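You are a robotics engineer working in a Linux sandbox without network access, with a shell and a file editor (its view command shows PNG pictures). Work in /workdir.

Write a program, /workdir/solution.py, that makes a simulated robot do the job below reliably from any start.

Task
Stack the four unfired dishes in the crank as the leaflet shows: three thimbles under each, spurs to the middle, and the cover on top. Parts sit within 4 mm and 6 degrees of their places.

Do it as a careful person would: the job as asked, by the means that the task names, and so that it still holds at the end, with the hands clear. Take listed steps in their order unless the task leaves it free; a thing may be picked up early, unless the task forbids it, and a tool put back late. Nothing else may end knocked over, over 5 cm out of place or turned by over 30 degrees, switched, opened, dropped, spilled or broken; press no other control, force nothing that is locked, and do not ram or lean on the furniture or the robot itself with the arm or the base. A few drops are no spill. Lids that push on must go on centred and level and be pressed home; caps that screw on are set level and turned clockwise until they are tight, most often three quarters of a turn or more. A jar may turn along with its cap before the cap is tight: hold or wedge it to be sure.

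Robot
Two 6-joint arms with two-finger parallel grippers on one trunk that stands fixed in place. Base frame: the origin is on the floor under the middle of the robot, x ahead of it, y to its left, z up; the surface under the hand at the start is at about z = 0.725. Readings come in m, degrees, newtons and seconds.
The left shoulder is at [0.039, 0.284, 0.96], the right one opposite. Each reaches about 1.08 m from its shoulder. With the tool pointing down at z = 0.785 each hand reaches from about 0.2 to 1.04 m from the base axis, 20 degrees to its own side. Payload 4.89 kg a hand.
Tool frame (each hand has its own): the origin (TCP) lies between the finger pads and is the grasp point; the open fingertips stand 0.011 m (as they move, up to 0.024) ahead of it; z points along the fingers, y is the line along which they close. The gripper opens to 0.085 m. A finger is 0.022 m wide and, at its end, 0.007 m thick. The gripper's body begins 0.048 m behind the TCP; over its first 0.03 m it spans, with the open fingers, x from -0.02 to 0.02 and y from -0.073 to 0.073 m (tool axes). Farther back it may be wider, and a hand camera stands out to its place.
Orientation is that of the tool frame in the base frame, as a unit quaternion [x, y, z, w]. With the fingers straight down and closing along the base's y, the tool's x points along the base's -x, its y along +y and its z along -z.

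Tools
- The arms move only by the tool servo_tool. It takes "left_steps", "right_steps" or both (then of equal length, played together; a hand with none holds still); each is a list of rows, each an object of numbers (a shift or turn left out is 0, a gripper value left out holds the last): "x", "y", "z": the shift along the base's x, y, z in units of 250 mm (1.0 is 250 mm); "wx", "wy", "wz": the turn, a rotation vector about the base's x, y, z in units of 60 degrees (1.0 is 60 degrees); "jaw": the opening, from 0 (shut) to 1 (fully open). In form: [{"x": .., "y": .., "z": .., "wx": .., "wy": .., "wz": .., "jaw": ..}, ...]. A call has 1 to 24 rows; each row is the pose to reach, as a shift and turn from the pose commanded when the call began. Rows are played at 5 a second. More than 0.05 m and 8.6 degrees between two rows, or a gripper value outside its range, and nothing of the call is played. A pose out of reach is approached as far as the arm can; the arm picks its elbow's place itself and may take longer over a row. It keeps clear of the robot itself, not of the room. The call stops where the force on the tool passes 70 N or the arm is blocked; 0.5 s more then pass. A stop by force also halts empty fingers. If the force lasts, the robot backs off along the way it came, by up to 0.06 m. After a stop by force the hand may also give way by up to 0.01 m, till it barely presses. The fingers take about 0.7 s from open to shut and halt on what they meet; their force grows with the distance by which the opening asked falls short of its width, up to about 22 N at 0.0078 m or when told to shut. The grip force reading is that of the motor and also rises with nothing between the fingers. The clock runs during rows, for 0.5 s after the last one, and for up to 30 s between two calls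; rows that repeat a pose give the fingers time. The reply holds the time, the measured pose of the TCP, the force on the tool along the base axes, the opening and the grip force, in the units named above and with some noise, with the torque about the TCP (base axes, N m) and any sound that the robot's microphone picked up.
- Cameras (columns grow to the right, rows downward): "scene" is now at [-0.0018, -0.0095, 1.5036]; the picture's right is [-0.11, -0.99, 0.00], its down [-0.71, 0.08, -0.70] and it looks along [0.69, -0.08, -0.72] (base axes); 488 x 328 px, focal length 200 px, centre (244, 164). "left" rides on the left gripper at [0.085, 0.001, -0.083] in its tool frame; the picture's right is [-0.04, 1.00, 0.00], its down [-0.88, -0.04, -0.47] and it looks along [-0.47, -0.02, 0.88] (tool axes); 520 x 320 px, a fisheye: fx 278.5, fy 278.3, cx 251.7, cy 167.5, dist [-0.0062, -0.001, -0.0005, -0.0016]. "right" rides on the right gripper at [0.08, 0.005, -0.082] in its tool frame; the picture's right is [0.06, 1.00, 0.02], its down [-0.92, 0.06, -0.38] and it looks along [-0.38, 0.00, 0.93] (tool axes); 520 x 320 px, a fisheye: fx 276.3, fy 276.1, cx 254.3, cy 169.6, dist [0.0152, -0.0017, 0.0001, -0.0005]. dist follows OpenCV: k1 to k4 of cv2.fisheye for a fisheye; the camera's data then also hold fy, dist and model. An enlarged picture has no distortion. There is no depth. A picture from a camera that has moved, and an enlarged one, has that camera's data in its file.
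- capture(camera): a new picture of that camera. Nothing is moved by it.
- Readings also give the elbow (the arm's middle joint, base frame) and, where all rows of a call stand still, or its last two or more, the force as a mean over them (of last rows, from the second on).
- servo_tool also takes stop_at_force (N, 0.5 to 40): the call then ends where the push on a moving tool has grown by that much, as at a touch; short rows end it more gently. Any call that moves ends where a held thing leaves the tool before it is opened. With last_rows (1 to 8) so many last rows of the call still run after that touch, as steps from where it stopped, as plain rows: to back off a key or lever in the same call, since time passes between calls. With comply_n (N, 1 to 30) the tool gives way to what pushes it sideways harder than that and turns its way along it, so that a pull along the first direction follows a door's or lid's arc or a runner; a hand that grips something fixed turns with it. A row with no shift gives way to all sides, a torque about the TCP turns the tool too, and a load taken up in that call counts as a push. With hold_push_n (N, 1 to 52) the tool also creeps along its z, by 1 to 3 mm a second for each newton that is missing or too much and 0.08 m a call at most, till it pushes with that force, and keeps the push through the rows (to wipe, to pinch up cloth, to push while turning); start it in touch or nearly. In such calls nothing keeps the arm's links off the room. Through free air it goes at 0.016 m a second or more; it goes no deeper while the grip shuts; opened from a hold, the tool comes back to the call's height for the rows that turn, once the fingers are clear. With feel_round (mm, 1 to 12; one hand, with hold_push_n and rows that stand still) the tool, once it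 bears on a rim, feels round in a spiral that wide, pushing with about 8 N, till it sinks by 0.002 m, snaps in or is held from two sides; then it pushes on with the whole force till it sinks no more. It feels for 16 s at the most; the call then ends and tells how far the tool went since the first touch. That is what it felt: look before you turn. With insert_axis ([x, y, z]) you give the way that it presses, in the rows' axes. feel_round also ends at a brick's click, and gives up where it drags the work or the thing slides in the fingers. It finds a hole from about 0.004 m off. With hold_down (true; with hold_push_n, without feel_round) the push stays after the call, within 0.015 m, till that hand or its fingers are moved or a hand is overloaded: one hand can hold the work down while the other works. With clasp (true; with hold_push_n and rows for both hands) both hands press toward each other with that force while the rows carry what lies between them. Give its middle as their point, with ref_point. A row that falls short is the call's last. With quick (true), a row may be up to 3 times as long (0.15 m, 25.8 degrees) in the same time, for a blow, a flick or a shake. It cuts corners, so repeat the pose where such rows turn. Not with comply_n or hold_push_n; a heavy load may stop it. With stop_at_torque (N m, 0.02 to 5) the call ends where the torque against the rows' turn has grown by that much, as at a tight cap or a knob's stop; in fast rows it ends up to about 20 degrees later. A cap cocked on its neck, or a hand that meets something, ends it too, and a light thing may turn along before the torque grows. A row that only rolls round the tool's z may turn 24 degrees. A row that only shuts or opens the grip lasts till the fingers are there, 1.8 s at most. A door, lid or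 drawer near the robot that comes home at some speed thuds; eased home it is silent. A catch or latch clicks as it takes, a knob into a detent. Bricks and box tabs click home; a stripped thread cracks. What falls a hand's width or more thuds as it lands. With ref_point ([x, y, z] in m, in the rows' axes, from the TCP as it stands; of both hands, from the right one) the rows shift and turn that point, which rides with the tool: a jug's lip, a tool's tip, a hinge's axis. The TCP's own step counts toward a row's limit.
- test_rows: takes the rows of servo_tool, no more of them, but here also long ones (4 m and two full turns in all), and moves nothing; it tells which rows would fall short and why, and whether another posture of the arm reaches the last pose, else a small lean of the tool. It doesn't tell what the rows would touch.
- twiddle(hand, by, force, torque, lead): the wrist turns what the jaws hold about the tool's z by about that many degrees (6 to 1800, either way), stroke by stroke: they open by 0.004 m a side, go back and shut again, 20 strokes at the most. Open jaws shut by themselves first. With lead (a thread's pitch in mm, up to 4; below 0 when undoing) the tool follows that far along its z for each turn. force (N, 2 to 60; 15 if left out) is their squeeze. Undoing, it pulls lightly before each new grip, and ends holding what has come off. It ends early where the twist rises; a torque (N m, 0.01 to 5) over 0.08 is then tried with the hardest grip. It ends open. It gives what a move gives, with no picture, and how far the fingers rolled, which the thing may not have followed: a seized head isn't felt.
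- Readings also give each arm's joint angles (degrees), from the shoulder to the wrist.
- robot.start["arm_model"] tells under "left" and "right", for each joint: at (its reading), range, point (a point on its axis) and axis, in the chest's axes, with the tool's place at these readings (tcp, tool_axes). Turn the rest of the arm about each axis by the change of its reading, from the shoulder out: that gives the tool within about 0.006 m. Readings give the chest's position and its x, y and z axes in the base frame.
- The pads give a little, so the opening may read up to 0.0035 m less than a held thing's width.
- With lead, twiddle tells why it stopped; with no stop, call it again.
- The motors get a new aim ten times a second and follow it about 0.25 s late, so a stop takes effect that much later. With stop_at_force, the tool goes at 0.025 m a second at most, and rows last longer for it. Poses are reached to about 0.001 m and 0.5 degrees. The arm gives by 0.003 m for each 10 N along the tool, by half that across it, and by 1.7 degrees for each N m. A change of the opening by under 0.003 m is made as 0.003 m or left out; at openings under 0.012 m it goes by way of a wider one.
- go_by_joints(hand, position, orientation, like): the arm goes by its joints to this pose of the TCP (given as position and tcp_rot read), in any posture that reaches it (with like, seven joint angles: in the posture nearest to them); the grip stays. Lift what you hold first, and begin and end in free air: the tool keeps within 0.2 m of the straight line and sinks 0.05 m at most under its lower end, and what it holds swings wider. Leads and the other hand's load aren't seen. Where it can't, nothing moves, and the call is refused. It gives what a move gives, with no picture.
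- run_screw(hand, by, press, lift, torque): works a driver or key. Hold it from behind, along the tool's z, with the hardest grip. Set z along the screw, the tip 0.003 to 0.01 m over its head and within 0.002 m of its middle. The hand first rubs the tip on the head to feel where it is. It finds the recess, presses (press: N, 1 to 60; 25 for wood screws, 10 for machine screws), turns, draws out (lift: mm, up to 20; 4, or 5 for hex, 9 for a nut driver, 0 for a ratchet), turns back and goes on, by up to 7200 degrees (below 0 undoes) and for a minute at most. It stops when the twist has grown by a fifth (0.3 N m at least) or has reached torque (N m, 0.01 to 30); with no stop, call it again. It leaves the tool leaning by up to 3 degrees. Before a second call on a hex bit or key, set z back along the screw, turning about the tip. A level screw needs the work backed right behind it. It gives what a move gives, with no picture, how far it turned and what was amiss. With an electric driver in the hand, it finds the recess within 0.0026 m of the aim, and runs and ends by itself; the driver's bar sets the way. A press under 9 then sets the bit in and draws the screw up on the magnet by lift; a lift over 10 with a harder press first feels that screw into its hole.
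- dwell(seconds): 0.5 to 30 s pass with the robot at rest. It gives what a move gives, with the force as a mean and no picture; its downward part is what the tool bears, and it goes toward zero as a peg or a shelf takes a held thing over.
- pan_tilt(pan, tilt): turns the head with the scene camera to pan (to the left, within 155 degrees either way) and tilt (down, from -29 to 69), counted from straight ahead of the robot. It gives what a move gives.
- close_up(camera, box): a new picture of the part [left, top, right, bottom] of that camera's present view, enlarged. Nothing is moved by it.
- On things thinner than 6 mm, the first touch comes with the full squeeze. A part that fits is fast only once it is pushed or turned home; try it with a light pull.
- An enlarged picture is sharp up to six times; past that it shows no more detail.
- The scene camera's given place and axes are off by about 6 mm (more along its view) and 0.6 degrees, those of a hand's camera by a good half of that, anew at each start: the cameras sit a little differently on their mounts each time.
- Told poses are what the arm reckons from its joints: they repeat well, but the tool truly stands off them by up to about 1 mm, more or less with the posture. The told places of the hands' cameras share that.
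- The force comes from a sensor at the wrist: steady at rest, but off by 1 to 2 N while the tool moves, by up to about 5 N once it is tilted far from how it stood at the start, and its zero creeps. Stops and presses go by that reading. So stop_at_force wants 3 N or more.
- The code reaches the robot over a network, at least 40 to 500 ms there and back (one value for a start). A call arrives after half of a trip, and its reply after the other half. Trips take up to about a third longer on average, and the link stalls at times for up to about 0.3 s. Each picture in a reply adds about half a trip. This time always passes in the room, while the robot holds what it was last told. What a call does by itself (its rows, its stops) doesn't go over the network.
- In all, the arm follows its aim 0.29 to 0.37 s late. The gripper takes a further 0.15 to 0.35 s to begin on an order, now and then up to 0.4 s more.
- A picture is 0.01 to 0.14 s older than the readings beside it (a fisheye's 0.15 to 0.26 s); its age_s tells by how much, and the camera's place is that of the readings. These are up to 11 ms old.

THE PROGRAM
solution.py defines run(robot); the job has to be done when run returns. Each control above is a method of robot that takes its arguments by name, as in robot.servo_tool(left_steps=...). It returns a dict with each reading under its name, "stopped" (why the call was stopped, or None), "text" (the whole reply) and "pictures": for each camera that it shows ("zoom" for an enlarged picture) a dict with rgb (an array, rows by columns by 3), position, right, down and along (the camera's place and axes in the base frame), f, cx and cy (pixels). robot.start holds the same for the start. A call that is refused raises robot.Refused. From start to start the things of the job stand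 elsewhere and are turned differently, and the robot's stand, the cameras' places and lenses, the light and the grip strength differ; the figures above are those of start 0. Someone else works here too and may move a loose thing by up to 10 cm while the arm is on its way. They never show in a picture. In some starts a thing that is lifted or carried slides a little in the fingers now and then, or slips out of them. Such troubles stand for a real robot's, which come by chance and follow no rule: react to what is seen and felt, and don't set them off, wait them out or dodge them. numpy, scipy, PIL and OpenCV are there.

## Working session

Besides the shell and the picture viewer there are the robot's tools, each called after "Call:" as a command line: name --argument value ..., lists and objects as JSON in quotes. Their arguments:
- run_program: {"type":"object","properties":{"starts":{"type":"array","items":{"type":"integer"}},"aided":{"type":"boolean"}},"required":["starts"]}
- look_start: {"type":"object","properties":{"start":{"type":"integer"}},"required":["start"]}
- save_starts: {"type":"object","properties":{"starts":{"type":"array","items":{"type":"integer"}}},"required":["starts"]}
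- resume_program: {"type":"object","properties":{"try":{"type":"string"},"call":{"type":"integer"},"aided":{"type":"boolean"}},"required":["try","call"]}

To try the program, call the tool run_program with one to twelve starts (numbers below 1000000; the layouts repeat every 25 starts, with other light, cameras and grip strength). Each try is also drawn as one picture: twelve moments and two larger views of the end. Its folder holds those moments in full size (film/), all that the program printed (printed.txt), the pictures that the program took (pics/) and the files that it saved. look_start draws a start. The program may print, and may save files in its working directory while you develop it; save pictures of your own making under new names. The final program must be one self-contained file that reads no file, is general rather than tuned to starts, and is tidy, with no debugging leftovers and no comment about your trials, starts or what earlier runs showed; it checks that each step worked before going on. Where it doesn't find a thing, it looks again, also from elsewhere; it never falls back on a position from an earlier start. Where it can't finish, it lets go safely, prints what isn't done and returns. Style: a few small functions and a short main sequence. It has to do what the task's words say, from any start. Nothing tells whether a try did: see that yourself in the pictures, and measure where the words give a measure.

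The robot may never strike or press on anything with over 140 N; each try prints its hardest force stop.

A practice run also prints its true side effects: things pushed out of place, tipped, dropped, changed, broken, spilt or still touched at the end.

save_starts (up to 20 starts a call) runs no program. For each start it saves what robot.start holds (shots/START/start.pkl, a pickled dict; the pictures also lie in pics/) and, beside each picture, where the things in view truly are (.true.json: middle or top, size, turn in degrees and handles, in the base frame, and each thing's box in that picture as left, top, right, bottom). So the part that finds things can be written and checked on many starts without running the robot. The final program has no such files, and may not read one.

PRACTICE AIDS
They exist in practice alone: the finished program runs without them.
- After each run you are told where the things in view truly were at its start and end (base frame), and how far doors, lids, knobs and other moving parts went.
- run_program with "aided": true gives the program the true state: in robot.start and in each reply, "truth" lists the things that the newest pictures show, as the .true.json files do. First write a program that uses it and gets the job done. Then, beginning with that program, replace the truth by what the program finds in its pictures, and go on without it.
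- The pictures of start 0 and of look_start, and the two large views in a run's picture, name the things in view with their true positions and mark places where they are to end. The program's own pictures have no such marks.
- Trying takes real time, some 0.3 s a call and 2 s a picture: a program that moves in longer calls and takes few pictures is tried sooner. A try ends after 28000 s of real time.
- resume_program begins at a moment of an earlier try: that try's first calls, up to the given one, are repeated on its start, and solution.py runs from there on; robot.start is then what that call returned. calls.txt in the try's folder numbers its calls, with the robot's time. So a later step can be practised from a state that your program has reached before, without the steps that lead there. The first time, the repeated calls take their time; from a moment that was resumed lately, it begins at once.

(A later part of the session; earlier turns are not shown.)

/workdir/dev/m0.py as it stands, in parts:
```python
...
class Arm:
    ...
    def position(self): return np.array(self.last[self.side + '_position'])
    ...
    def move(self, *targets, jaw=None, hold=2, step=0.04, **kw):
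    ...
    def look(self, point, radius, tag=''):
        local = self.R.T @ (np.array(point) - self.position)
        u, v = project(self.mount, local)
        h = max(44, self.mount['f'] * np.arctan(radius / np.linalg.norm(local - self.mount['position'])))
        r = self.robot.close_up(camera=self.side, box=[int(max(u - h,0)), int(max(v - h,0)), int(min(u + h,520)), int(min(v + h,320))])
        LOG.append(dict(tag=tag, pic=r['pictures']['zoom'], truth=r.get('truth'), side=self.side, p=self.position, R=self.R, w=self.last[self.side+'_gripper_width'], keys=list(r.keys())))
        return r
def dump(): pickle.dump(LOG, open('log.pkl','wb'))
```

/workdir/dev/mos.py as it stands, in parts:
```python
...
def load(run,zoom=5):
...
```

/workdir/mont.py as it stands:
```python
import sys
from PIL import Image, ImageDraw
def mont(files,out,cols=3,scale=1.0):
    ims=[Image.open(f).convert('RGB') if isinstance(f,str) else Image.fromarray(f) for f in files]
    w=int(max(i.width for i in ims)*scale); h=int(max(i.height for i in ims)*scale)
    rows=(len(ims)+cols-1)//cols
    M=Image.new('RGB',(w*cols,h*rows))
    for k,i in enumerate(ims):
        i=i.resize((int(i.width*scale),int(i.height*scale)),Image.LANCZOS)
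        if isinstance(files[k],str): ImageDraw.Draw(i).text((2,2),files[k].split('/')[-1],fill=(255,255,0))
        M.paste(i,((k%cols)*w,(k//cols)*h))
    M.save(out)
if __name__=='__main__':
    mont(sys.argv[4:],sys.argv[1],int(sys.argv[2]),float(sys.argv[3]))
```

```bash
cd /workdir; python3 mont.py v/a.png 5 0.6 runs/006_start0/pics/*zoom.png; python3 -c "
import pickle
for l in pickle.load(open('runs/006_start0/log.pkl','rb')): print(l['tag'],l['p'])"
```

```text
fingers [0.5552 0.2082 0.9791]
finger [0.5552 0.2082 0.9791]
finger [0.5552 0.2082 0.9791]
fingers [ 0.66   -0.3303  1.0329]
finger [ 0.66   -0.3303  1.0329]
finger [ 0.66   -0.3303  1.0329]
cover [ 0.649  -0.1279  0.8659]
cover [ 0.689  -0.079   0.8855]
cover [ 0.6655 -0.0547  0.8834]
cover [ 0.7001 -0.0556  0.8852]
cover [0.6546 0.0024 0.8661]
cover [ 0.5752 -0.0199  0.8221]
base [ 0.7992 -0.0151  0.8753]
base [ 0.8608 -0.0383  0.8952]
base [ 0.8735 -0.0511  0.8941]
```

View /workdir/v/a.png

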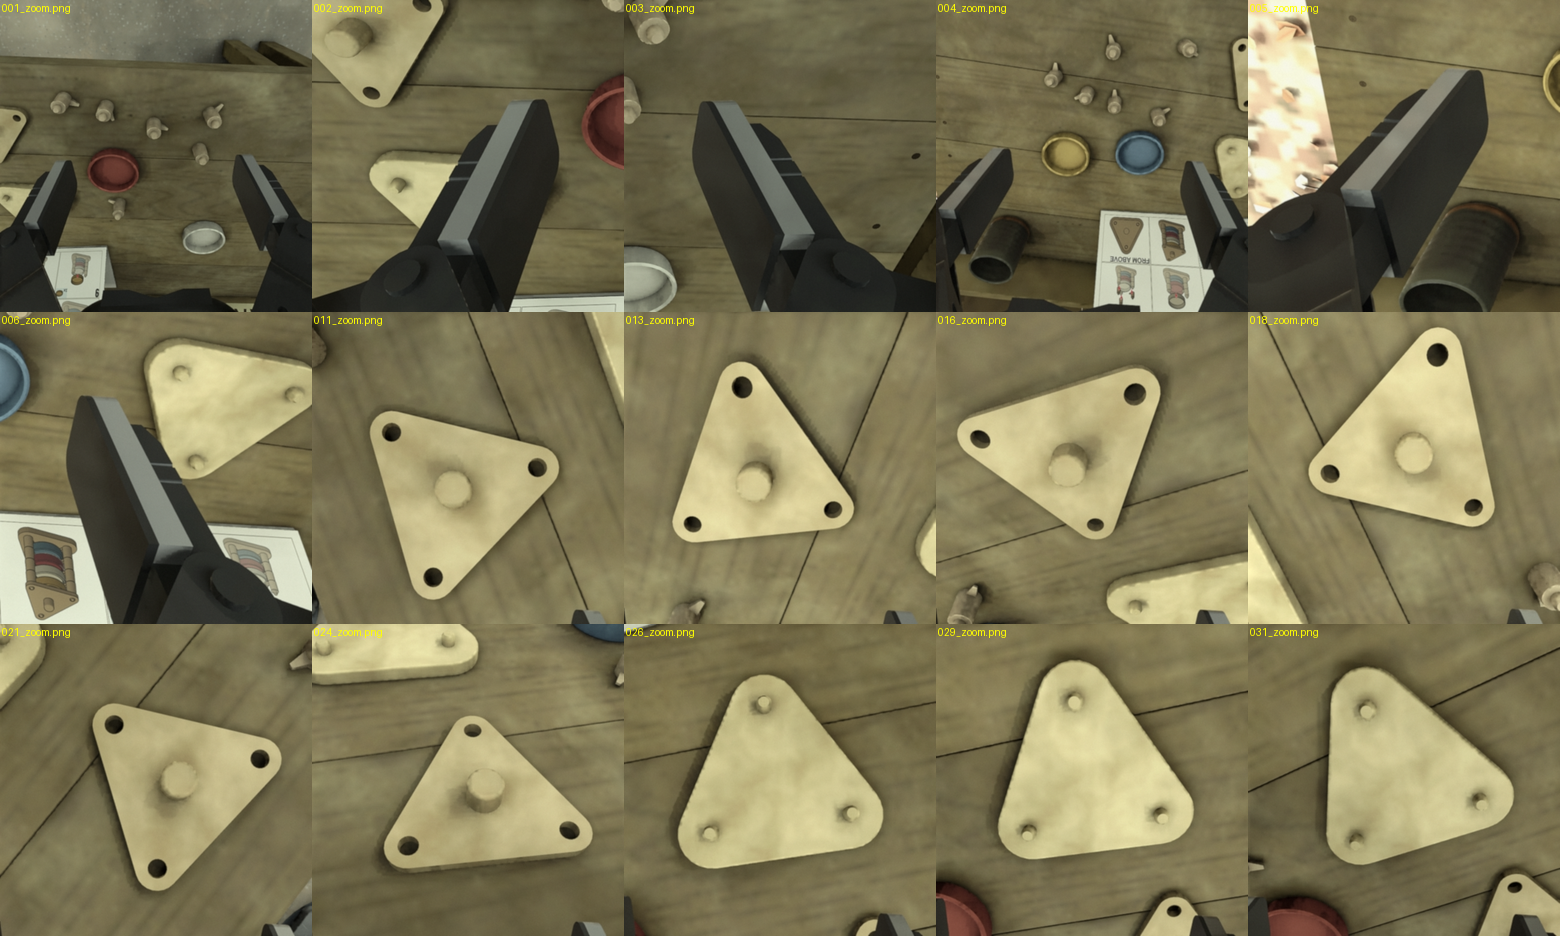

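```bash
cd /workdir; mkdir -p src; cat > dev/v0.py <<'EOF'
import cv2
import numpy as np
from scipy import ndimage
from scipy.spatial import ConvexHull
from scipy.spatial.transform import Rotation

MM = 0.001

def frame(x=0, y=0, z=0, heading=0, lean=0, roll=0):
    pose = np.eye(4)
    pose[:3, :3] = Rotation.from_euler("ZYX", [heading, -lean, roll], degrees=True).as_matrix()
    pose[:3, 3] = x, y, z
    return pose

def moved(pose, points):
    return np.asarray(points) @ pose[:3, :3].T + pose[:3, 3]

def ring(radius, z, centres=((0, 0),)):
    a = np.radians(np.arange(5, 360, 10))
    out = np.c_[np.cos(a), np.sin(a)]
    centres = np.array(centres)
    return np.c_[centres[np.argmax(out @ centres.T, 1)] + radius * out, np.full(len(a), z)]

class Picture:
    def __init__(self, rgb, position, axes, f, centre):
        self.rgb, self.position, self.axes, self.f, self.centre = rgb, position, axes, f, np.array(centre)
        self.matrix = np.array([[f, 0, centre[0]], [0, f, centre[1]], [0, 0, 1]]) @ axes
        soft = cv2.GaussianBlur(np.sqrt(rgb.astype(np.float32) + 10), (0, 0), 0.9)
        self.edge = ((cv2.Scharr(soft, -1, 1, 0) + 1j * cv2.Scharr(soft, -1, 0, 1)) ** 2).sum(2) / 32 ** 2
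        self.grain = max(6 * np.median(abs(self.edge[::3, ::3])), 0.004)

    def project(self, points):
        p = (points - self.position) @ self.matrix.T
        return p[..., :2] / p[..., 2:]

    def on_level(self, uv, z):
        ray = np.linalg.solve(self.matrix, [*uv, 1])
        return self.position + ray * (z - self.position[2]) / ray[2]

    def plan(self, middle, half, pixel):
        n, f = int(2 * half / pixel), (self.position[2] - middle[2]) / pixel
        axes = np.diag([1., -1, -1])
        centre = n / 2 - (axes @ (middle - self.position))[:2] / pixel
        fine = np.array([[3 * f, 0, 3 * centre[0] + 1], [0, 3 * f, 3 * centre[1] + 1], [0, 0, 1]]) @ axes
        rgb = cv2.warpPerspective(self.rgb, fine @ np.linalg.inv(self.matrix), (3 * n, 3 * n), borderMode=cv2.BORDER_REPLICATE)
        return Picture(cv2.resize(rgb, (n, n), interpolation=cv2.INTER_AREA), self.position, axes, f, centre)

def outline(pic, solids, hide=(), count=200):
    masks = [ConvexHull(pic.project(h)).equations for h in hide]
    spacing = np.ptp(pic.project(np.vstack([s[0] for s in solids])), axis=0).sum() * 2.5 / count
    points, normals = [], []
    for rings in solids:
        corners, n = np.vstack(rings), len(rings[0])
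        uv = pic.project(corners)
        hull = ConvexHull(uv)
        a, b = np.unique(np.sort(np.r_[hull.simplices, np.c_[:n, np.roll(range(n), 1)]]), axis=0).T
        run = (uv[b] - uv[a]) @ [1, 1j]
        ends = np.r_[0, np.cumsum(abs(run))]
        part, k = np.modf(np.interp(np.arange(spacing / 2, ends[-1], spacing), ends, range(len(ends))))
        k = k.astype(int)
        p = corners[a[k]] + part[:, None] * (corners[b[k]] - corners[a[k]])
        uv = pic.project(p)
        seen = ((uv > 2) & (uv < np.array(pic.rgb.shape[1::-1]) - 3)).all(1)
        for mask in masks:
            seen &= (uv @ mask[:, :2].T + mask[:, 2]).max(1) > spacing
        points.append(p[seen])
        normals.append((1j * run[k] / abs(run[k]))[seen])
        masks.append(hull.equations)
    return np.vstack(points), np.concatenate(normals)

def nearest_edges(pic, points, normals, reach):
    steps = np.arange(-int(reach) - 2, int(reach) + 3)
    at = (pic.project(points) @ [1, 1j])[:, None] + normals[:, None] * steps
    e = ndimage.map_coordinates(pic.edge, [at.imag, at.real], order=1)
    e = np.sqrt(np.maximum((e * normals[:, None].conj() ** 2).real, 0) / pic.grain)
    before, here, after = e[:, :-2], e[:, 1:-1], e[:, 2:]
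    offset = steps[1:-1] + (after - before) / np.maximum(4 * here - 2 * before - 2 * after, 1e-6)
    peak = here * ((here >= before) & (here > after))
    best = np.arange(len(e)), np.argmax(peak / (peak + 3) / (1 + (steps[1:-1] / reach) ** 2), 1)
    return offset[best].clip(-reach - 2, reach + 2), peak[best] ** 2 / (peak[best] ** 2 + 1)

def nudged(pose, step):
    out = pose.copy()
    out[:3, :3] = Rotation.from_rotvec(step[3:], degrees=True).as_matrix() @ pose[:3, :3]
    out[:3, 3] += np.asarray(step[:3]) * MM
    return out

def fit(pic, shape, pose, slack, hide=(), reach=3):
    pixel = np.linalg.norm(pose[:3, 3] - pic.position) / pic.f / MM
    start, total, slack = pose, np.zeros(6), np.array(slack, float)
    for shrink in (1, 1, .6, .4, .25, .2, .2):
        span = max(reach * shrink / pixel, 2)
        points, normals = outline(pic, [[moved(pose, r) for r in s] for s in shape], hide)
        if len(points) < 25:
            return start, 0
        offset, weight = nearest_edges(pic, points, normals, span)
        weight /= 1 + (offset / (.5 * span)) ** 4
        shifts = [*np.eye(3) * MM, *(np.cross(np.radians(a), points - pose[:3, 3]) for a in np.eye(3))]
        uv = pic.project(points)
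        J = np.array([((pic.project(points + s) - uv) @ [1, 1j] * normals.conj()).real for s in shifts]).T * slack
        total += np.linalg.solve(J.T * weight @ J + 4 * np.eye(6), J.T @ (weight * offset) - 4 * total)
        pose = nudged(start, total * slack)
    return pose, weight.mean()

def match(pic, shape, poses, span, hide=(), keep=1):
    corners = moved(poses[0], np.vstack([r for s in shape for r in s]))
    middle = np.r_[poses[0][:2, 3], corners[:, 2].mean()]
    size = np.linalg.norm(corners - middle, axis=1).max()
    pixel = size / 28
    plan = pic.plan(middle, span + 48 * pixel, pixel)
    field = plan.edge / (abs(plan.edge) + plan.grain)
    field = cv2.GaussianBlur(np.dstack([field.real, field.imag]).astype(np.float32), (0, 0), .7)
    scores = []
    for pose in poses:
        points, normals = outline(plan, [[moved(pose, r) for r in s] for s in shape], hide)
        u, v = np.rint(plan.project(points) - plan.project(middle) + 47).astype(int).clip(0, 94).T
        template = np.zeros((95, 95, 2), np.float32)
        np.add.at(template, (v, u), np.c_[(normals ** 2).real, (normals ** 2).imag] / max(len(u), 25))
        scores.append(cv2.matchTemplate(field, template, cv2.TM_CCORR))
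    best, which = np.max(scores, 0), np.argmax(scores, 0)
    peaks = sorted(np.argwhere(best == ndimage.maximum_filter(best, 15)), key=lambda p: -best[tuple(p)])
    return [(frame(*plan.on_level((u + 47, v + 47), middle[2]) - middle) @ poses[which[v, u]], best[v, u]) for v, u in peaks[:keep]]

def topic(d, shift=0):
    return Picture(d['rgb'], np.array(d['position'])+shift, np.array([d['right'], d['down'], d['along']]), d['f'], (d['cx']-.5, d['cy']-.5))

def draw(pic, items, hide=(), im=None):
    im = pic.rgb.copy() if im is None else im
    for shape, pose in items:
        P,_ = outline(pic, [[moved(pose, r) for r in s] for s in shape], hide)
        for u,v in pic.project(P): cv2.circle(im,(int(u*16),int(v*16)),10,(255,0,255),-1,cv2.LINE_AA,4)
    return im

def tri(R): return R*np.array([[1,0],[-.5,.75**.5],[-.5,-.75**.5]])
def sc(shape,s): return [[np.array(r,float)*MM*s for r in so] for so in shape]
D=dict(pr=5.8,pt=4.,pc=2.5,tr=12.5,th=30,tt=40,sl=25.5,sw=2.4,sr=5.5,sz=7,R=62,bR=62,br=26,bh=13,bt=23,cR=62,cr=16,ch=10,hr=6.5,kr=11,kt=30,dr=47.5,di=43.5,dh=20,db=47,hR=62)
def shapes(D,s):
    g=type('g',(),D)
    peg=lambda z,t,c=(0,0):[ring(g.pt,t,[c]),ring(g.pr,t-g.pc,[c]),ring(g.pr,z,[c])]
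    spur=[[(11.2,-g.sr,g.sz),(g.sl,-g.sw,g.sz),(g.sl,g.sw,g.sz),(11.2,g.sr,g.sz)]]
    S=dict(th=[peg(g.th,g.tt),[ring(g.tr,g.th),ring(g.tr,0)],spur],
      base=[*(peg(g.bh,g.bt,c) for c in tri(g.R)),[ring(g.br,g.bh,tri(g.bR)),ring(g.br,0,tri(g.bR))]],
      cover=[[ring(g.kr,g.kt),ring(g.kr,g.ch)],*([ring(g.hr,g.ch,[c])] for c in tri(g.hR)),[ring(g.cr,g.ch,tri(g.cR)),ring(g.cr,0,tri(g.cR))]],
      dish=[[ring(g.di,g.dh)],[ring(g.dr,g.dh),ring(g.db,0)]])
    return {k:sc(v,s) for k,v in S.items()}
EOF
cat > dev/t1.py <<'EOF'
import sys; sys.path[:0]=['dev','.']
from v0 import *; import pickle,time
from mont import mont
np.set_printoptions(precision=4,suppress=True,linewidth=200)
S=shapes(D,.984); ims=[]
G=dict(th=(.6638,.3027,.725),cover=(.69,-.065,.725),base=(.885,-.045,.725),dish=(.775,.13,.725))
for run in ('004','006'):
  for l in pickle.load(open(f'runs/{run}_start0/log.pkl','rb')):
    k=l['tag']
    if k not in G: continue
    t=time.time(); pic=topic(l['pic'])
    yaws=dict(th=range(0,360,6),dish=[0]).get(k,range(0,120,4))
    (p,s),=match(pic,S[k],[frame(*G[k],y) for y in yaws],.03); t1=time.time()
    p2,s2=fit(pic,S[k],p,[5,5,5,0,0,5],reach=3 if k=='th' else 6)
    print(k,p[:3,3],round(s,2),p2[:3,3],np.degrees(np.arctan2(p2[1,0],p2[0,0])).round(1),round(s2,2),round(t1-t,2),round(time.time()-t1,2))
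    ims.append(draw(pic,[(S[k],p2)]))
mont([ims[i] for i in (0,3,5,8,11,14)],'v/a.png',3,1)
EOF
python3 dev/t1.py
```

```text
th [0.6604 0.3004 0.725 ] 0.54 [0.6583 0.2999 0.7147] 139.1 0.53 0.15 0.01
th [0.6649 0.2993 0.725 ] 0.66 [0.6671 0.2965 0.7095] 138.1 0.62 0.14 0.01
th [0.6672 0.305  0.725 ] 0.63 [0.6695 0.3061 0.7126] 138.3 0.52 0.14 0.01
th [0.6615 0.3061 0.725 ] 0.61 [0.66   0.3096 0.7096] 138.4 0.54 0.14 0.01
th [0.6661 0.3004 0.725 ] 0.65 [0.6681 0.2982 0.7145] 137.7 0.49 0.14 0.01
dish [0.7698 0.13   0.725 ] 0.65 [0.7705 0.1292 0.7211] -0.7 0.46 0.02 0.01
base [ 0.8677 -0.0403  0.725 ] 0.41 [ 0.8658 -0.0405  0.7208] 108.5 0.32 0.07 0.01
cover [ 0.672  -0.0747  0.725 ] 0.48 [ 0.6706 -0.0753  0.7185] 110.6 0.54 0.08 0.01
base [ 0.8646 -0.0434  0.725 ] 0.46 [ 0.8658 -0.0441  0.7213] 112.3 0.73 0.08 0.01
cover [ 0.6748 -0.0692  0.725 ] 0.69 [ 0.6762 -0.0696  0.7214] 110.0 0.88 0.08 0.01
cover [ 0.672  -0.0692  0.725 ] 0.66 [ 0.6733 -0.0718  0.7196] 110.0 0.85 0.08 0.01
cover [ 0.672  -0.0719  0.725 ] 0.63 [ 0.6737 -0.0749  0.7185] 110.0 0.8 0.08 0.01
cover [ 0.6748 -0.0802  0.725 ] 0.69 [ 0.6761 -0.0776  0.7199] 110.0 0.87 0.08 0.01
cover [ 0.6803 -0.0775  0.725 ] 0.69 [ 0.6798 -0.0771  0.7217] 110.0 0.89 0.08 0.01
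cover [ 0.6803 -0.0747  0.725 ] 0.68 [ 0.6814 -0.074   0.7231] 110.1 0.77 0.08 0.01
base [ 0.874  -0.0403  0.725 ] 0.68 [ 0.8731 -0.0426  0.7267] 111.7 0.78 0.08 0.01
base [ 0.8771 -0.0434  0.725 ] 0.67 [ 0.874  -0.043   0.7251] 111.7 0.77 0.08 0.01
base [ 0.8771 -0.0434  0.725 ] 0.7 [ 0.874  -0.0438  0.7244] 111.8 0.72 0.08 0.01
```

View /workdir/v/a.png

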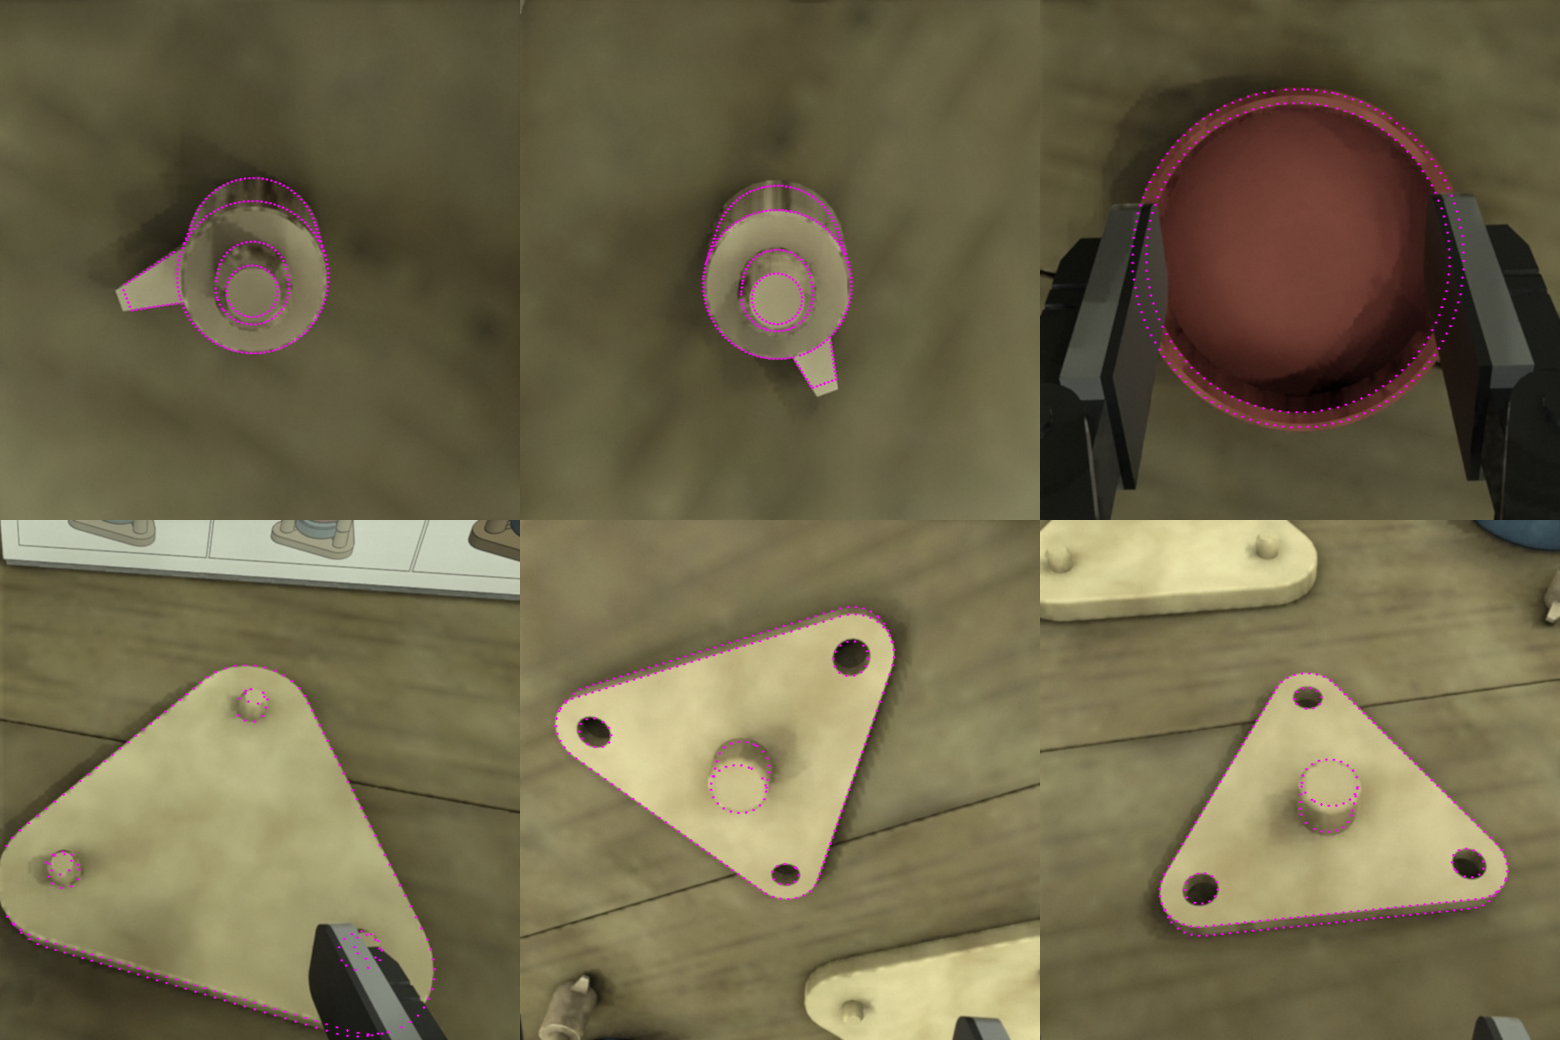

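```bash
cd /workdir; cat dev/m0.py - > solution.py <<'EOF'
def run(robot):
    L,Rr=Arm(robot,'left'),Arm(robot,'right')
    Arm.show=lambda s,t='':None
    def view(A,c,hd,tilt,dist,rad,tag):
        R=axes(hd,tilt); d=A.mount['along']-0.1*A.mount['down']
        p=np.array(c)-R@(A.mount['position']+d*dist)
        A.move([*p,hd,tilt],hold=4); A.look(c,rad,tag)
    try:
        L.move([0.33,0.7,1.0,180,0])
        for hd,tilt in ((300,50),(340,25),(320,-15),(250,-10)):
            view(Rr,[.856,-.267,.735],hd,tilt,.22,.065,'dishb')
        for hd,tilt,d in ((250,-20,.21),(180,-20,.21),(100,-25,.22),(60,25,.15),(60,25,.3),(60,50,.2)):
            view(Rr,[.656,-.331,.745],hd,tilt,d,.035,'thb')
        Rr.move([.6,-.4,.95,90,25])
        for w in (.06,.045,.025,.004):
            Rr.move(jaw=w,hold=5); Rr.look(Rr.position,.06,'fingersw')
        Rr.move([0.33,-0.7,1.0,90,0])
        L.move([.7,.3,.95,180,0])
        for hd,tilt in ((180,-20),(90,-15),(30,25),(50,50)):
            view(L,[.775,.13,.735],hd,tilt,.22,.065,'dish')
        for hd,tilt,d in ((60,50,.2),(60,25,.15),(60,25,.3),(100,-20,.22)):
            view(L,[.6638,.3027,.745],hd,tilt,d,.035,'th')
    finally: dump()
EOF
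cat > dev/joint.py <<'EOF'
import sys; sys.path[:0]=['dev','.']
from v0 import *; import pickle,time,v0,inspect
from mont import mont
from scipy.optimize import least_squares
np.set_printoptions(precision=2,suppress=True,linewidth=200)
src=inspect.getsource(outline).replace('def outline','def outline2').replace('points, normals = [], []','points, normals, idx, n0 = [], [], [], 0').replace('        masks.append(hull.eq','        idx.append(np.c_[a[k]+n0,b[k]+n0,part][seen]); n0+=len(corners)\n        masks.append(hull.eq').replace('np.concatenate(normals)','np.concatenate(normals), np.vstack(idx)')
exec(src)
D.update(fy0=44.,fy1=49.8,fz0=-26.5,fz1=7.5,ftip=11.,fin=42.65,fx=11.,fc=3.)
def pads(g):
    return [[[(g['fx'],s*g['fy0'],g['fz0']),(g['fx'],s*g['fy0'],g['fz1']),(g['fx'],s*g['fy1'],g['fz1']),(g['fx'],s*g['fy1'],g['fz0'])]] for s in (-1,1)]+[[[(x,s*g['fin'],z) for x,z in ((g['fx'],g['fz0']),(g['fx'],g['ftip']-g['fc']),(g['fx']-g['fc'],g['ftip']),(-g['fx']+g['fc'],g['ftip']),(-g['fx'],g['ftip']-g['fc']),(-g['fx'],g['fz0']))]] for s in (-1,1)]
def allshapes(D): return dict(shapes(D,.984),fingers=sc(pads(D),1))
G=dict(th=(.6638,.3027,.725),thb=(.6562,-.3311,.725),cover=(.68,-.07,.725),base=(.875,-.045,.725),dish=(.775,.13,.725),dishb=(.856,-.267,.725))
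kind=lambda k:dict(thb='th',dishb='dish',finger='fingers').get(k,k)
S=allshapes(D); V=[]
for run in ('004','006','007'):
  for i,l in enumerate(pickle.load(open(f'runs/{run}_start0/log.pkl','rb'))):
    k=l['tag']
    if run=='004' and k in('dish','base','cover'): continue
    T=np.eye(4); T[:3,:3]=l['R']; T[:3,3]=l['p']; pic=topic(l['pic'])
    if k in G:
        yaws=dict(th=range(0,360,6),dish=[0]).get(kind(k),range(0,120,4))
        (p,s),=match(pic,S[kind(k)],[frame(*G[k],y) for y in yaws],.03)
        p,s=fit(pic,S[kind(k)],p,[5,5,5,0,0,5],reach=3)
    elif k=='fingers':
        best=max((fit(pic,S[k],T@frame(x*MM,y*MM,z*MM),[5,5,5,0,0,0],reach=2) for x in (-6,-3,0,3,6) for y in(-3,0,3) for z in (-8,-4,0,4,8)),key=lambda r:r[1]); p,s=best
        print(l['side'],(np.linalg.inv(T)@p)[:3,3]/MM,s)
    else: continue
    V.append(dict(k=k,pic=pic,T=T,side=l['side'],pose=p))
names=list(D); x0=np.array([D[n] for n in names],float); ks=list(G); nd=len(names)
P0={k:frame(*np.mean([v['pose'][:2,3] for v in V if v['k']==k],0),.725,[np.degrees(np.arctan2(v['pose'][1,0],v['pose'][0,0])) for v in V if v['k']==k][0]) for k in ks}
def poseof(x,i):
    v=V[i]; c=x[nd:nd+12].reshape(2,6)[int(v['side']=='right')]
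    if v['k']=='fingers': p=v['T']
    else:
        o=x[nd+12:nd+36].reshape(6,4)[ks.index(v['k'])]; p=nudged(P0[v['k']],[*(o[:3]+x[nd+36:].reshape(-1,3)[i]),0,0,o[3]])
    C=v['T'].copy(); C[:3,3]=v['pic'].position
    return C@np.linalg.inv(C@nudged(np.eye(4),c))@p
x=np.r_[x0,np.zeros(36+3*len(V))]; xp=x.copy()
sig=np.r_[[.05 if n in('fx',) else .3 if n in('ftip','fin','tt','bt','dh') else 3 for n in names],[8,8,8,.4,.4,.4]*2,[5,5,.4,5]*6,[.4]*3*len(V)]
for it,reach in enumerate((1.5,1.2,.8,.6,.6)):
    S=allshapes(dict(zip(names,x))); C=[]
    for i,v in enumerate(V):
        p=v['pose'] if it==0 else poseof(x,i); pic=v['pic']
        P,N,I=outline2(pic,[[moved(p,r) for r in s] for s in S[kind(v['k'])]],count=300)
        o,w=nearest_edges(pic,P,N,max(2,reach*MM*pic.f/np.linalg.norm(p[:3,3]-pic.position)))
        C.append((I[:,0].astype(int),I[:,1].astype(int),I[:,2:],pic.project(P)@[1,1j]+N*o,N,w))
    def res(x):
        S={k:np.vstack([r for s in v for r in s]) for k,v in allshapes(dict(zip(names,x))).items()}; out=[]
        for i,(v,(a,b,t,uv,N,w)) in enumerate(zip(V,C)):
            c=S[kind(v['k'])]; r=((v['pic'].project(moved(poseof(x,i),c[a]+t*(c[b]-c[a])))@[1,1j]-uv)*N.conj()).real
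            out.append(w*r/(1+(r/(3 if it==0 else 1))**2)**.35/2)
        return np.concatenate(out+[(x-xp)/sig])
    r=least_squares(res,x,max_nfev=8); x=r.x; print(r.cost,np.mean([c[-1].mean() for c in C]))
print({n:round(float(v),2) for n,v in zip(names,x)}); print(x[nd:nd+12].reshape(2,6)); 
for k,o in zip(ks,x[nd+12:nd+36].reshape(6,4)): print(k,P0[k][:3,3]/MM+o[:3],G[k])
print(x[nd+36:].reshape(-1,3).std(0)); print(np.array([c[-1].mean() for c in C]))
S=allshapes(dict(zip(names,x)))
ims=[draw(v['pic'],[(S[kind(v['k'])],poseof(x,i))]) for i,v in enumerate(V)]
mont([ims[i] for i in (5,6,18,22,25,31)],'v/a.png',3,1)
EOF
```

```text
(no output)
```

Call:
run_program --starts '[0]' --aided true

```text
start 0: the program ran to its end; ended at 97 s after 48 calls; force stops 0; side effects: none; picture: runs/007_start0/film.png
truly, at the start (base frame, m): crank base middle [0.885, -0.045, 0.736], turned -98.0 degrees; kiln thimble middle [0.743, 0.292, 0.745], turned 29.0 degrees; kiln thimble middle [0.647, -0.206, 0.745], turned 61.0 degrees; kiln thimble middle [0.659, 0.307, 0.745], turned 138.0 degrees; unfired dish middle [0.856, -0.267, 0.735], turned 152.0 degrees; kiln thimble middle [0.741, -0.379, 0.745], turned -63.0 degrees; kiln thimble middle [0.682, 0.214, 0.745], turned 69.0 degrees; kiln thimble middle [0.746, -0.323, 0.745], turned -176.0 degrees; unfired dish middle [0.775, 0.13, 0.735], turned -131.0 degrees; kiln thimble middle [0.65, 0.134, 0.745], turned 22.0 degrees; kiln thimble middle [0.704, -0.43, 0.745], turned 176.0 degrees; kiln thimble middle [0.629, 0.071, 0.745], turned 67.0 degrees; unfired dish middle [0.985, 0.31, 0.735], turned 25.0 degrees; kiln thimble middle [0.65, -0.333, 0.745], turned -163.0 degrees; kiln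 thimble middle [0.869, 0.125, 0.745], turned -120.0 degrees; kiln thimble middle [0.768, -0.236, 0.745], turned 126.0 degrees
truly, at the end (base frame, m): crank base middle [0.885, -0.045, 0.736], turned -98.0 degrees; kiln thimble middle [0.743, 0.292, 0.745], turned 29.0 degrees; kiln thimble middle [0.647, -0.206, 0.745], turned 61.0 degrees; kiln thimble middle [0.659, 0.307, 0.745], turned 138.0 degrees; unfired dish middle [0.856, -0.267, 0.735], turned 152.0 degrees; kiln thimble middle [0.741, -0.379, 0.745], turned -63.0 degrees; kiln thimble middle [0.682, 0.214, 0.745], turned 69.0 degrees; kiln thimble middle [0.746, -0.323, 0.745], turned -176.0 degrees; unfired dish middle [0.775, 0.13, 0.735], turned -131.0 degrees; kiln thimble middle [0.65, 0.134, 0.745], turned 22.0 degrees; kiln thimble middle [0.704, -0.43, 0.745], turned 176.0 degrees; kiln thimble middle [0.629, 0.071, 0.745], turned 67.0 degrees; unfired dish middle [0.985, 0.31, 0.735], turned 25.0 degrees; kiln thimble middle [0.65, -0.333, 0.745], turned -163.0 degrees; kiln thimble middle [0.869, 0.125, 0.745], turned -120.0 degrees; kiln thimble middle [0.768, -0.236, 0.745], turned 126.0 degrees
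```

```bash
cd /workdir; time python3 dev/joint.py
```

```text
left [-4.45  0.16 -0.73] 0.7100331498381092
left [-4.05  0.01 -1.09] 0.6323690436267371
right [ 4.03 -2.13 -0.38] 0.6485241950552159
15496.675296853124 0.9555768252949692
731.6982642393153 0.9215609821231867
557.2699234441869 0.9127329032093986
458.97200169273765 0.9004600944231087
439.22783910671546 0.9023580525164856
{'pr': 5.9, 'pt': 4.02, 'pc': 2.33, 'tr': 11.46, 'th': 30.66, 'tt': 40.73, 'sl': 25.77, 'sw': 1.99, 'sr': 5.09, 'sz': 7.44, 'R': 61.1, 'bR': 60.54, 'br': 26.84, 'bh': 12.4, 'bt': 22.93, 'cR': 60.88, 'cr': 15.59, 'ch': 8.07, 'hr': 6.56, 'kr': 12.19, 'kt': 25.38, 'dr': 47.65, 'di': 42.73, 'dh': 19.85, 'db': 46.67, 'hR': 61.23, 'fy0': 44.05, 'fy1': 49.27, 'fz0': -25.87, 'fz1': 8.4, 'ftip': 11.2, 'fin': 42.64, 'fx': 10.98, 'fc': 2.94}
[[ 4.01 -0.41  1.2  -0.16  0.18 -0.06]
 [-3.81  1.6   1.17  0.04 -0.08 -0.36]]
th [663.8  302.96 723.84] (0.6638, 0.3027, 0.725)
thb [ 655.88 -331.13  723.98] (0.6562, -0.3311, 0.725)
cover [676.28 -74.13 725.15] (0.68, -0.07, 0.725)
base [869.4  -43.27 724.96] (0.875, -0.045, 0.725)
dish [775.46 129.38 725.34] (0.775, 0.13, 0.725)
dishb [ 856.39 -266.75  724.87] (0.856, -0.267, 0.725)
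[0.24 0.46 0.36]
[0.89 0.95 0.93 0.88 0.95 0.94 0.85 0.91 0.97 0.98 0.96 0.98 0.96 0.95 0.94 0.95 0.91 0.96 0.98 0.98 0.98 0.92 0.5  0.96 0.89 0.89 0.49 0.93 0.93 0.96 0.96 0.92 0.95 0.95 0.52]
real	0m33.460s
user	0m42.453s
sys	0m0.500s
```

View /workdir/v/a.png

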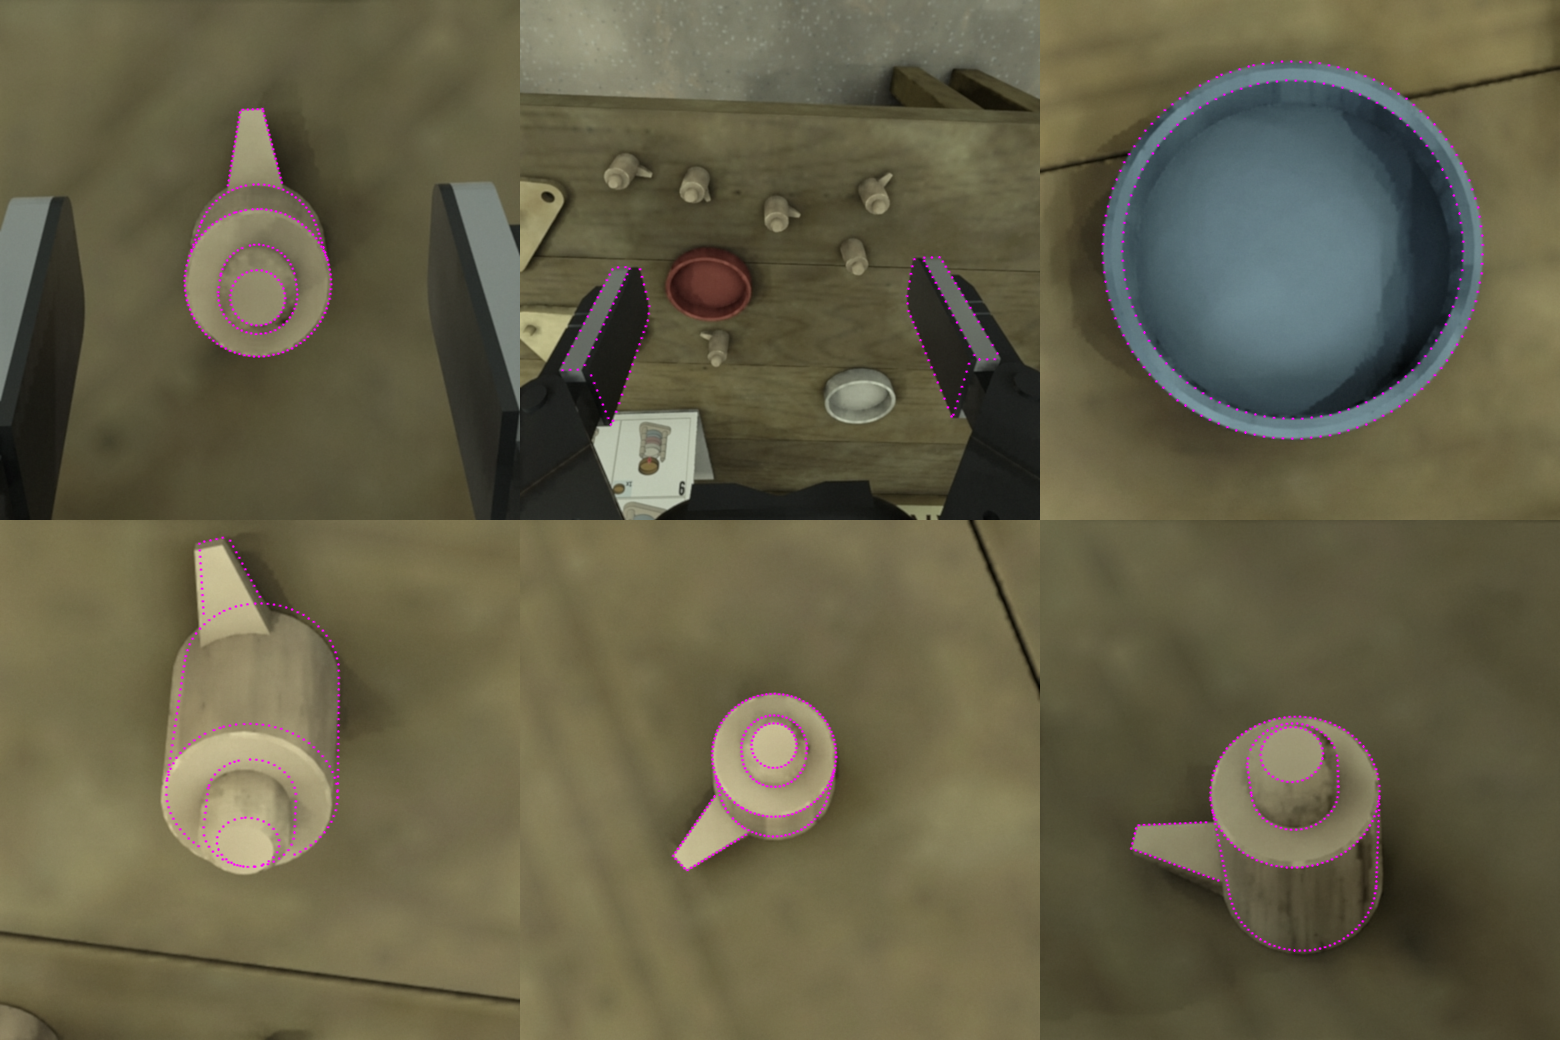

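```bash
cd /workdir; sed -i "s/^D.update(fy0.*/D.update({'pr': 5.9, 'pt': 4.02, 'pc': 2.33, 'tr': 11.46, 'th': 30., 'tt': 40., 'sl': 25.6, 'sw': 1.99, 'sr': 5.09, 'sz': 7., 'R': 61.1, 'bR': 60.54, 'br': 26.84, 'bh': 12.4, 'bt': 22.93, 'cR': 60.88, 'cr': 15.59, 'ch': 8.07, 'hr': 6.56, 'kr': 12.19, 'kt': 25.38, 'dr': 47.65, 'di': 42.73, 'dh': 20, 'db': 46.67, 'hR': 61.23, 'fy0': 44.05, 'fy1': 49.27, 'fz0': -25.87, 'fz1': 8.4, 'ftip': 11.2, 'fin': 42.64, 'fx': 10.98, 'fc': 2.94})/" dev/joint.py; python3 dev/joint.py
cat > dev/t2.py <<'EOF'
import sys; sys.path[:0]=['dev','.']
from v0 import *; import pickle; from mos import load
from mont import mont
from scipy.optimize import least_squares
np.set_printoptions(precision=3,suppress=True,linewidth=200)
ims=[]
for s in (0,5,7,8):
    d,truth=load(f'005_start{s}'); pic=topic(d); b=np.array(truth[0]['centre']); z=truth[0]['foot_top_z'][0]
    u,v=pic.project(b+[.27,0,.1]).astype(int); g=pic.rgb[...,1]
    m=ndimage.binary_opening(ndimage.binary_fill_holes(g>.75*np.percentile(g[v-40:v+40,u-40:u+40],80)),np.ones((7,7)))
    lab,_=ndimage.label(m); c=cv2.findContours((lab==lab[v,u]).astype(np.uint8),0,1)[0][0]
    q=cv2.approxPolyDP(c,20,True)[:,0].astype(float); q=q[np.argsort(np.arctan2(*(q-q.mean(0)).T[::-1]))]
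    def rect(x): return moved(frame(x[0],x[1],z+.003,x[2],x[3]),[[x[5],x[4]/2,0],[x[5],-x[4]/2,0],[0,-x[4]/2,0],[0,x[4]/2,0]])
    r=least_squares(lambda x:(pic.project(rect(x))-q).ravel(),[b[0]+.17,b[1],0,55,.4,.3])
    print(s,r.x,r.x[:2]-b[:2],r.cost,truth[0]['size'])
    ims.append(cv2.warpPerspective(pic.rgb,cv2.getPerspectiveTransform(q.astype('f4'),np.array([[0,0],[800,0],[800,600],[0,600]],'f4')),(800,600)))
mont(ims[:2],'v/a.png',2,1)
g={'fy0': 44.05, 'fy1': 49.27, 'fz0': -25.87, 'fz1': 8.4, 'ftip': 11.2, 'fin': 42.64, 'fx': 10.98, 'fc': 2.94}
exec(open('dev/joint.py').read().split('def pads')[1].split('def allsh')[0].join(['def pads','']))
for l in pickle.load(open(f'runs/007_start0/log.pkl','rb')):
    if l['tag']!='fingersw': continue
    T=np.eye(4); T[:3,:3]=l['R']; T[:3,3]=l['p']; pic=topic(l['pic']); h=dict(g)
    for k in('fy0','fy1','fin'): h[k]+=(l['w']-.0853)*500
    p,s=max((fit(pic,sc(pads(h),1),T@frame(4*MM,-2*MM,z*MM),[5,5,5,0,0,0],reach=2) for z in range(0,16,2)),key=lambda r:r[1])
    print(l['w'],(np.linalg.inv(T)@p)[:3,3]/MM,s)
EOF
python3 dev/t2.py
```

```text
left [-4.45  0.14 -1.33] 0.933068276698185
left [-4.03  0.01 -1.65] 0.8213828573056255
right [ 4.06 -2.16 -0.94] 0.841365840688375
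5442.220642667189 0.9591047930388095
582.1068935562162 0.9441128183926581
487.88809639320016 0.9388400459108598
415.79308636633215 0.9282705736638166
408.1667328340152 0.927562401331197
{'pr': 5.88, 'pt': 4.01, 'pc': 2.32, 'tr': 11.43, 'th': 30.84, 'tt': 40.88, 'sl': 25.69, 'sw': 1.98, 'sr': 5.06, 'sz': 7.67, 'R': 61.12, 'bR': 60.55, 'br': 26.86, 'bh': 12.33, 'bt': 22.87, 'cR': 60.89, 'cr': 15.6, 'ch': 8.02, 'hr': 6.56, 'kr': 12.19, 'kt': 25.26, 'dr': 47.64, 'di': 42.72, 'dh': 19.84, 'db': 46.67, 'hR': 61.24, 'fy0': 43.99, 'fy1': 49.2, 'fz0': -25.94, 'fz1': 8.35, 'ftip': 11.25, 'fin': 42.6, 'fx': 10.96, 'fc': 3.03}
[[ 3.9  -0.42  1.23 -0.16  0.19 -0.07]
 [-3.95  1.61  1.1   0.02 -0.07 -0.34]]
th [663.78 302.9  724.06] (0.6638, 0.3027, 0.725)
thb [ 656.13 -331.02  724.49] (0.6562, -0.3311, 0.725)
cover [676.27 -74.14 725.17] (0.68, -0.07, 0.725)
base [869.28 -43.31 724.98] (0.875, -0.045, 0.725)
dish [775.46 129.35 725.33] (0.775, 0.13, 0.725)
dishb [ 856.3  -266.72  724.92] (0.856, -0.267, 0.725)
[0.16 0.3  0.28]
[0.89 0.95 0.93 0.9  0.95 0.94 0.85 0.91 0.97 0.98 0.96 0.98 0.95 0.95 0.94 0.95 0.91 0.97 0.98 0.97 0.98 0.92 0.9  0.96 0.9  0.91 0.93 0.93 0.94 0.96 0.96 0.93 0.95 0.95 0.51]
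0 [ 1.02  -0.123  0.65  60.788  0.418  0.302] [ 0.135 -0.078] 0.03581534900651074 [0.157, 0.143, 0.022]
5 [ 0.99   0.188  4.281 60.448  0.423  0.303] [0.173 0.053] 0.795534894494225 [0.167, 0.152, 0.024]
7 [ 1.088  0.052  5.631 60.136  0.427  0.304] [0.188 0.089] 0.09103542578708924 [0.16, 0.146, 0.023]
8 [ 1.004  0.092  9.137 59.006  0.413  0.295] [ 0.187 -0.018] 0.04888163445334377 [0.155, 0.141, 0.022]
0.0601 [ 4.01  -2.162  7.387] 0.8126806208962642
0.0451 [ 3.924 -2.008  9.18 ] 0.8552709216299397
0.0252 [ 3.874 -2.214 11.746] 0.8280608192384155
0.0044 [ 4.061 -2.109 11.597] 0.7564231900455964
```

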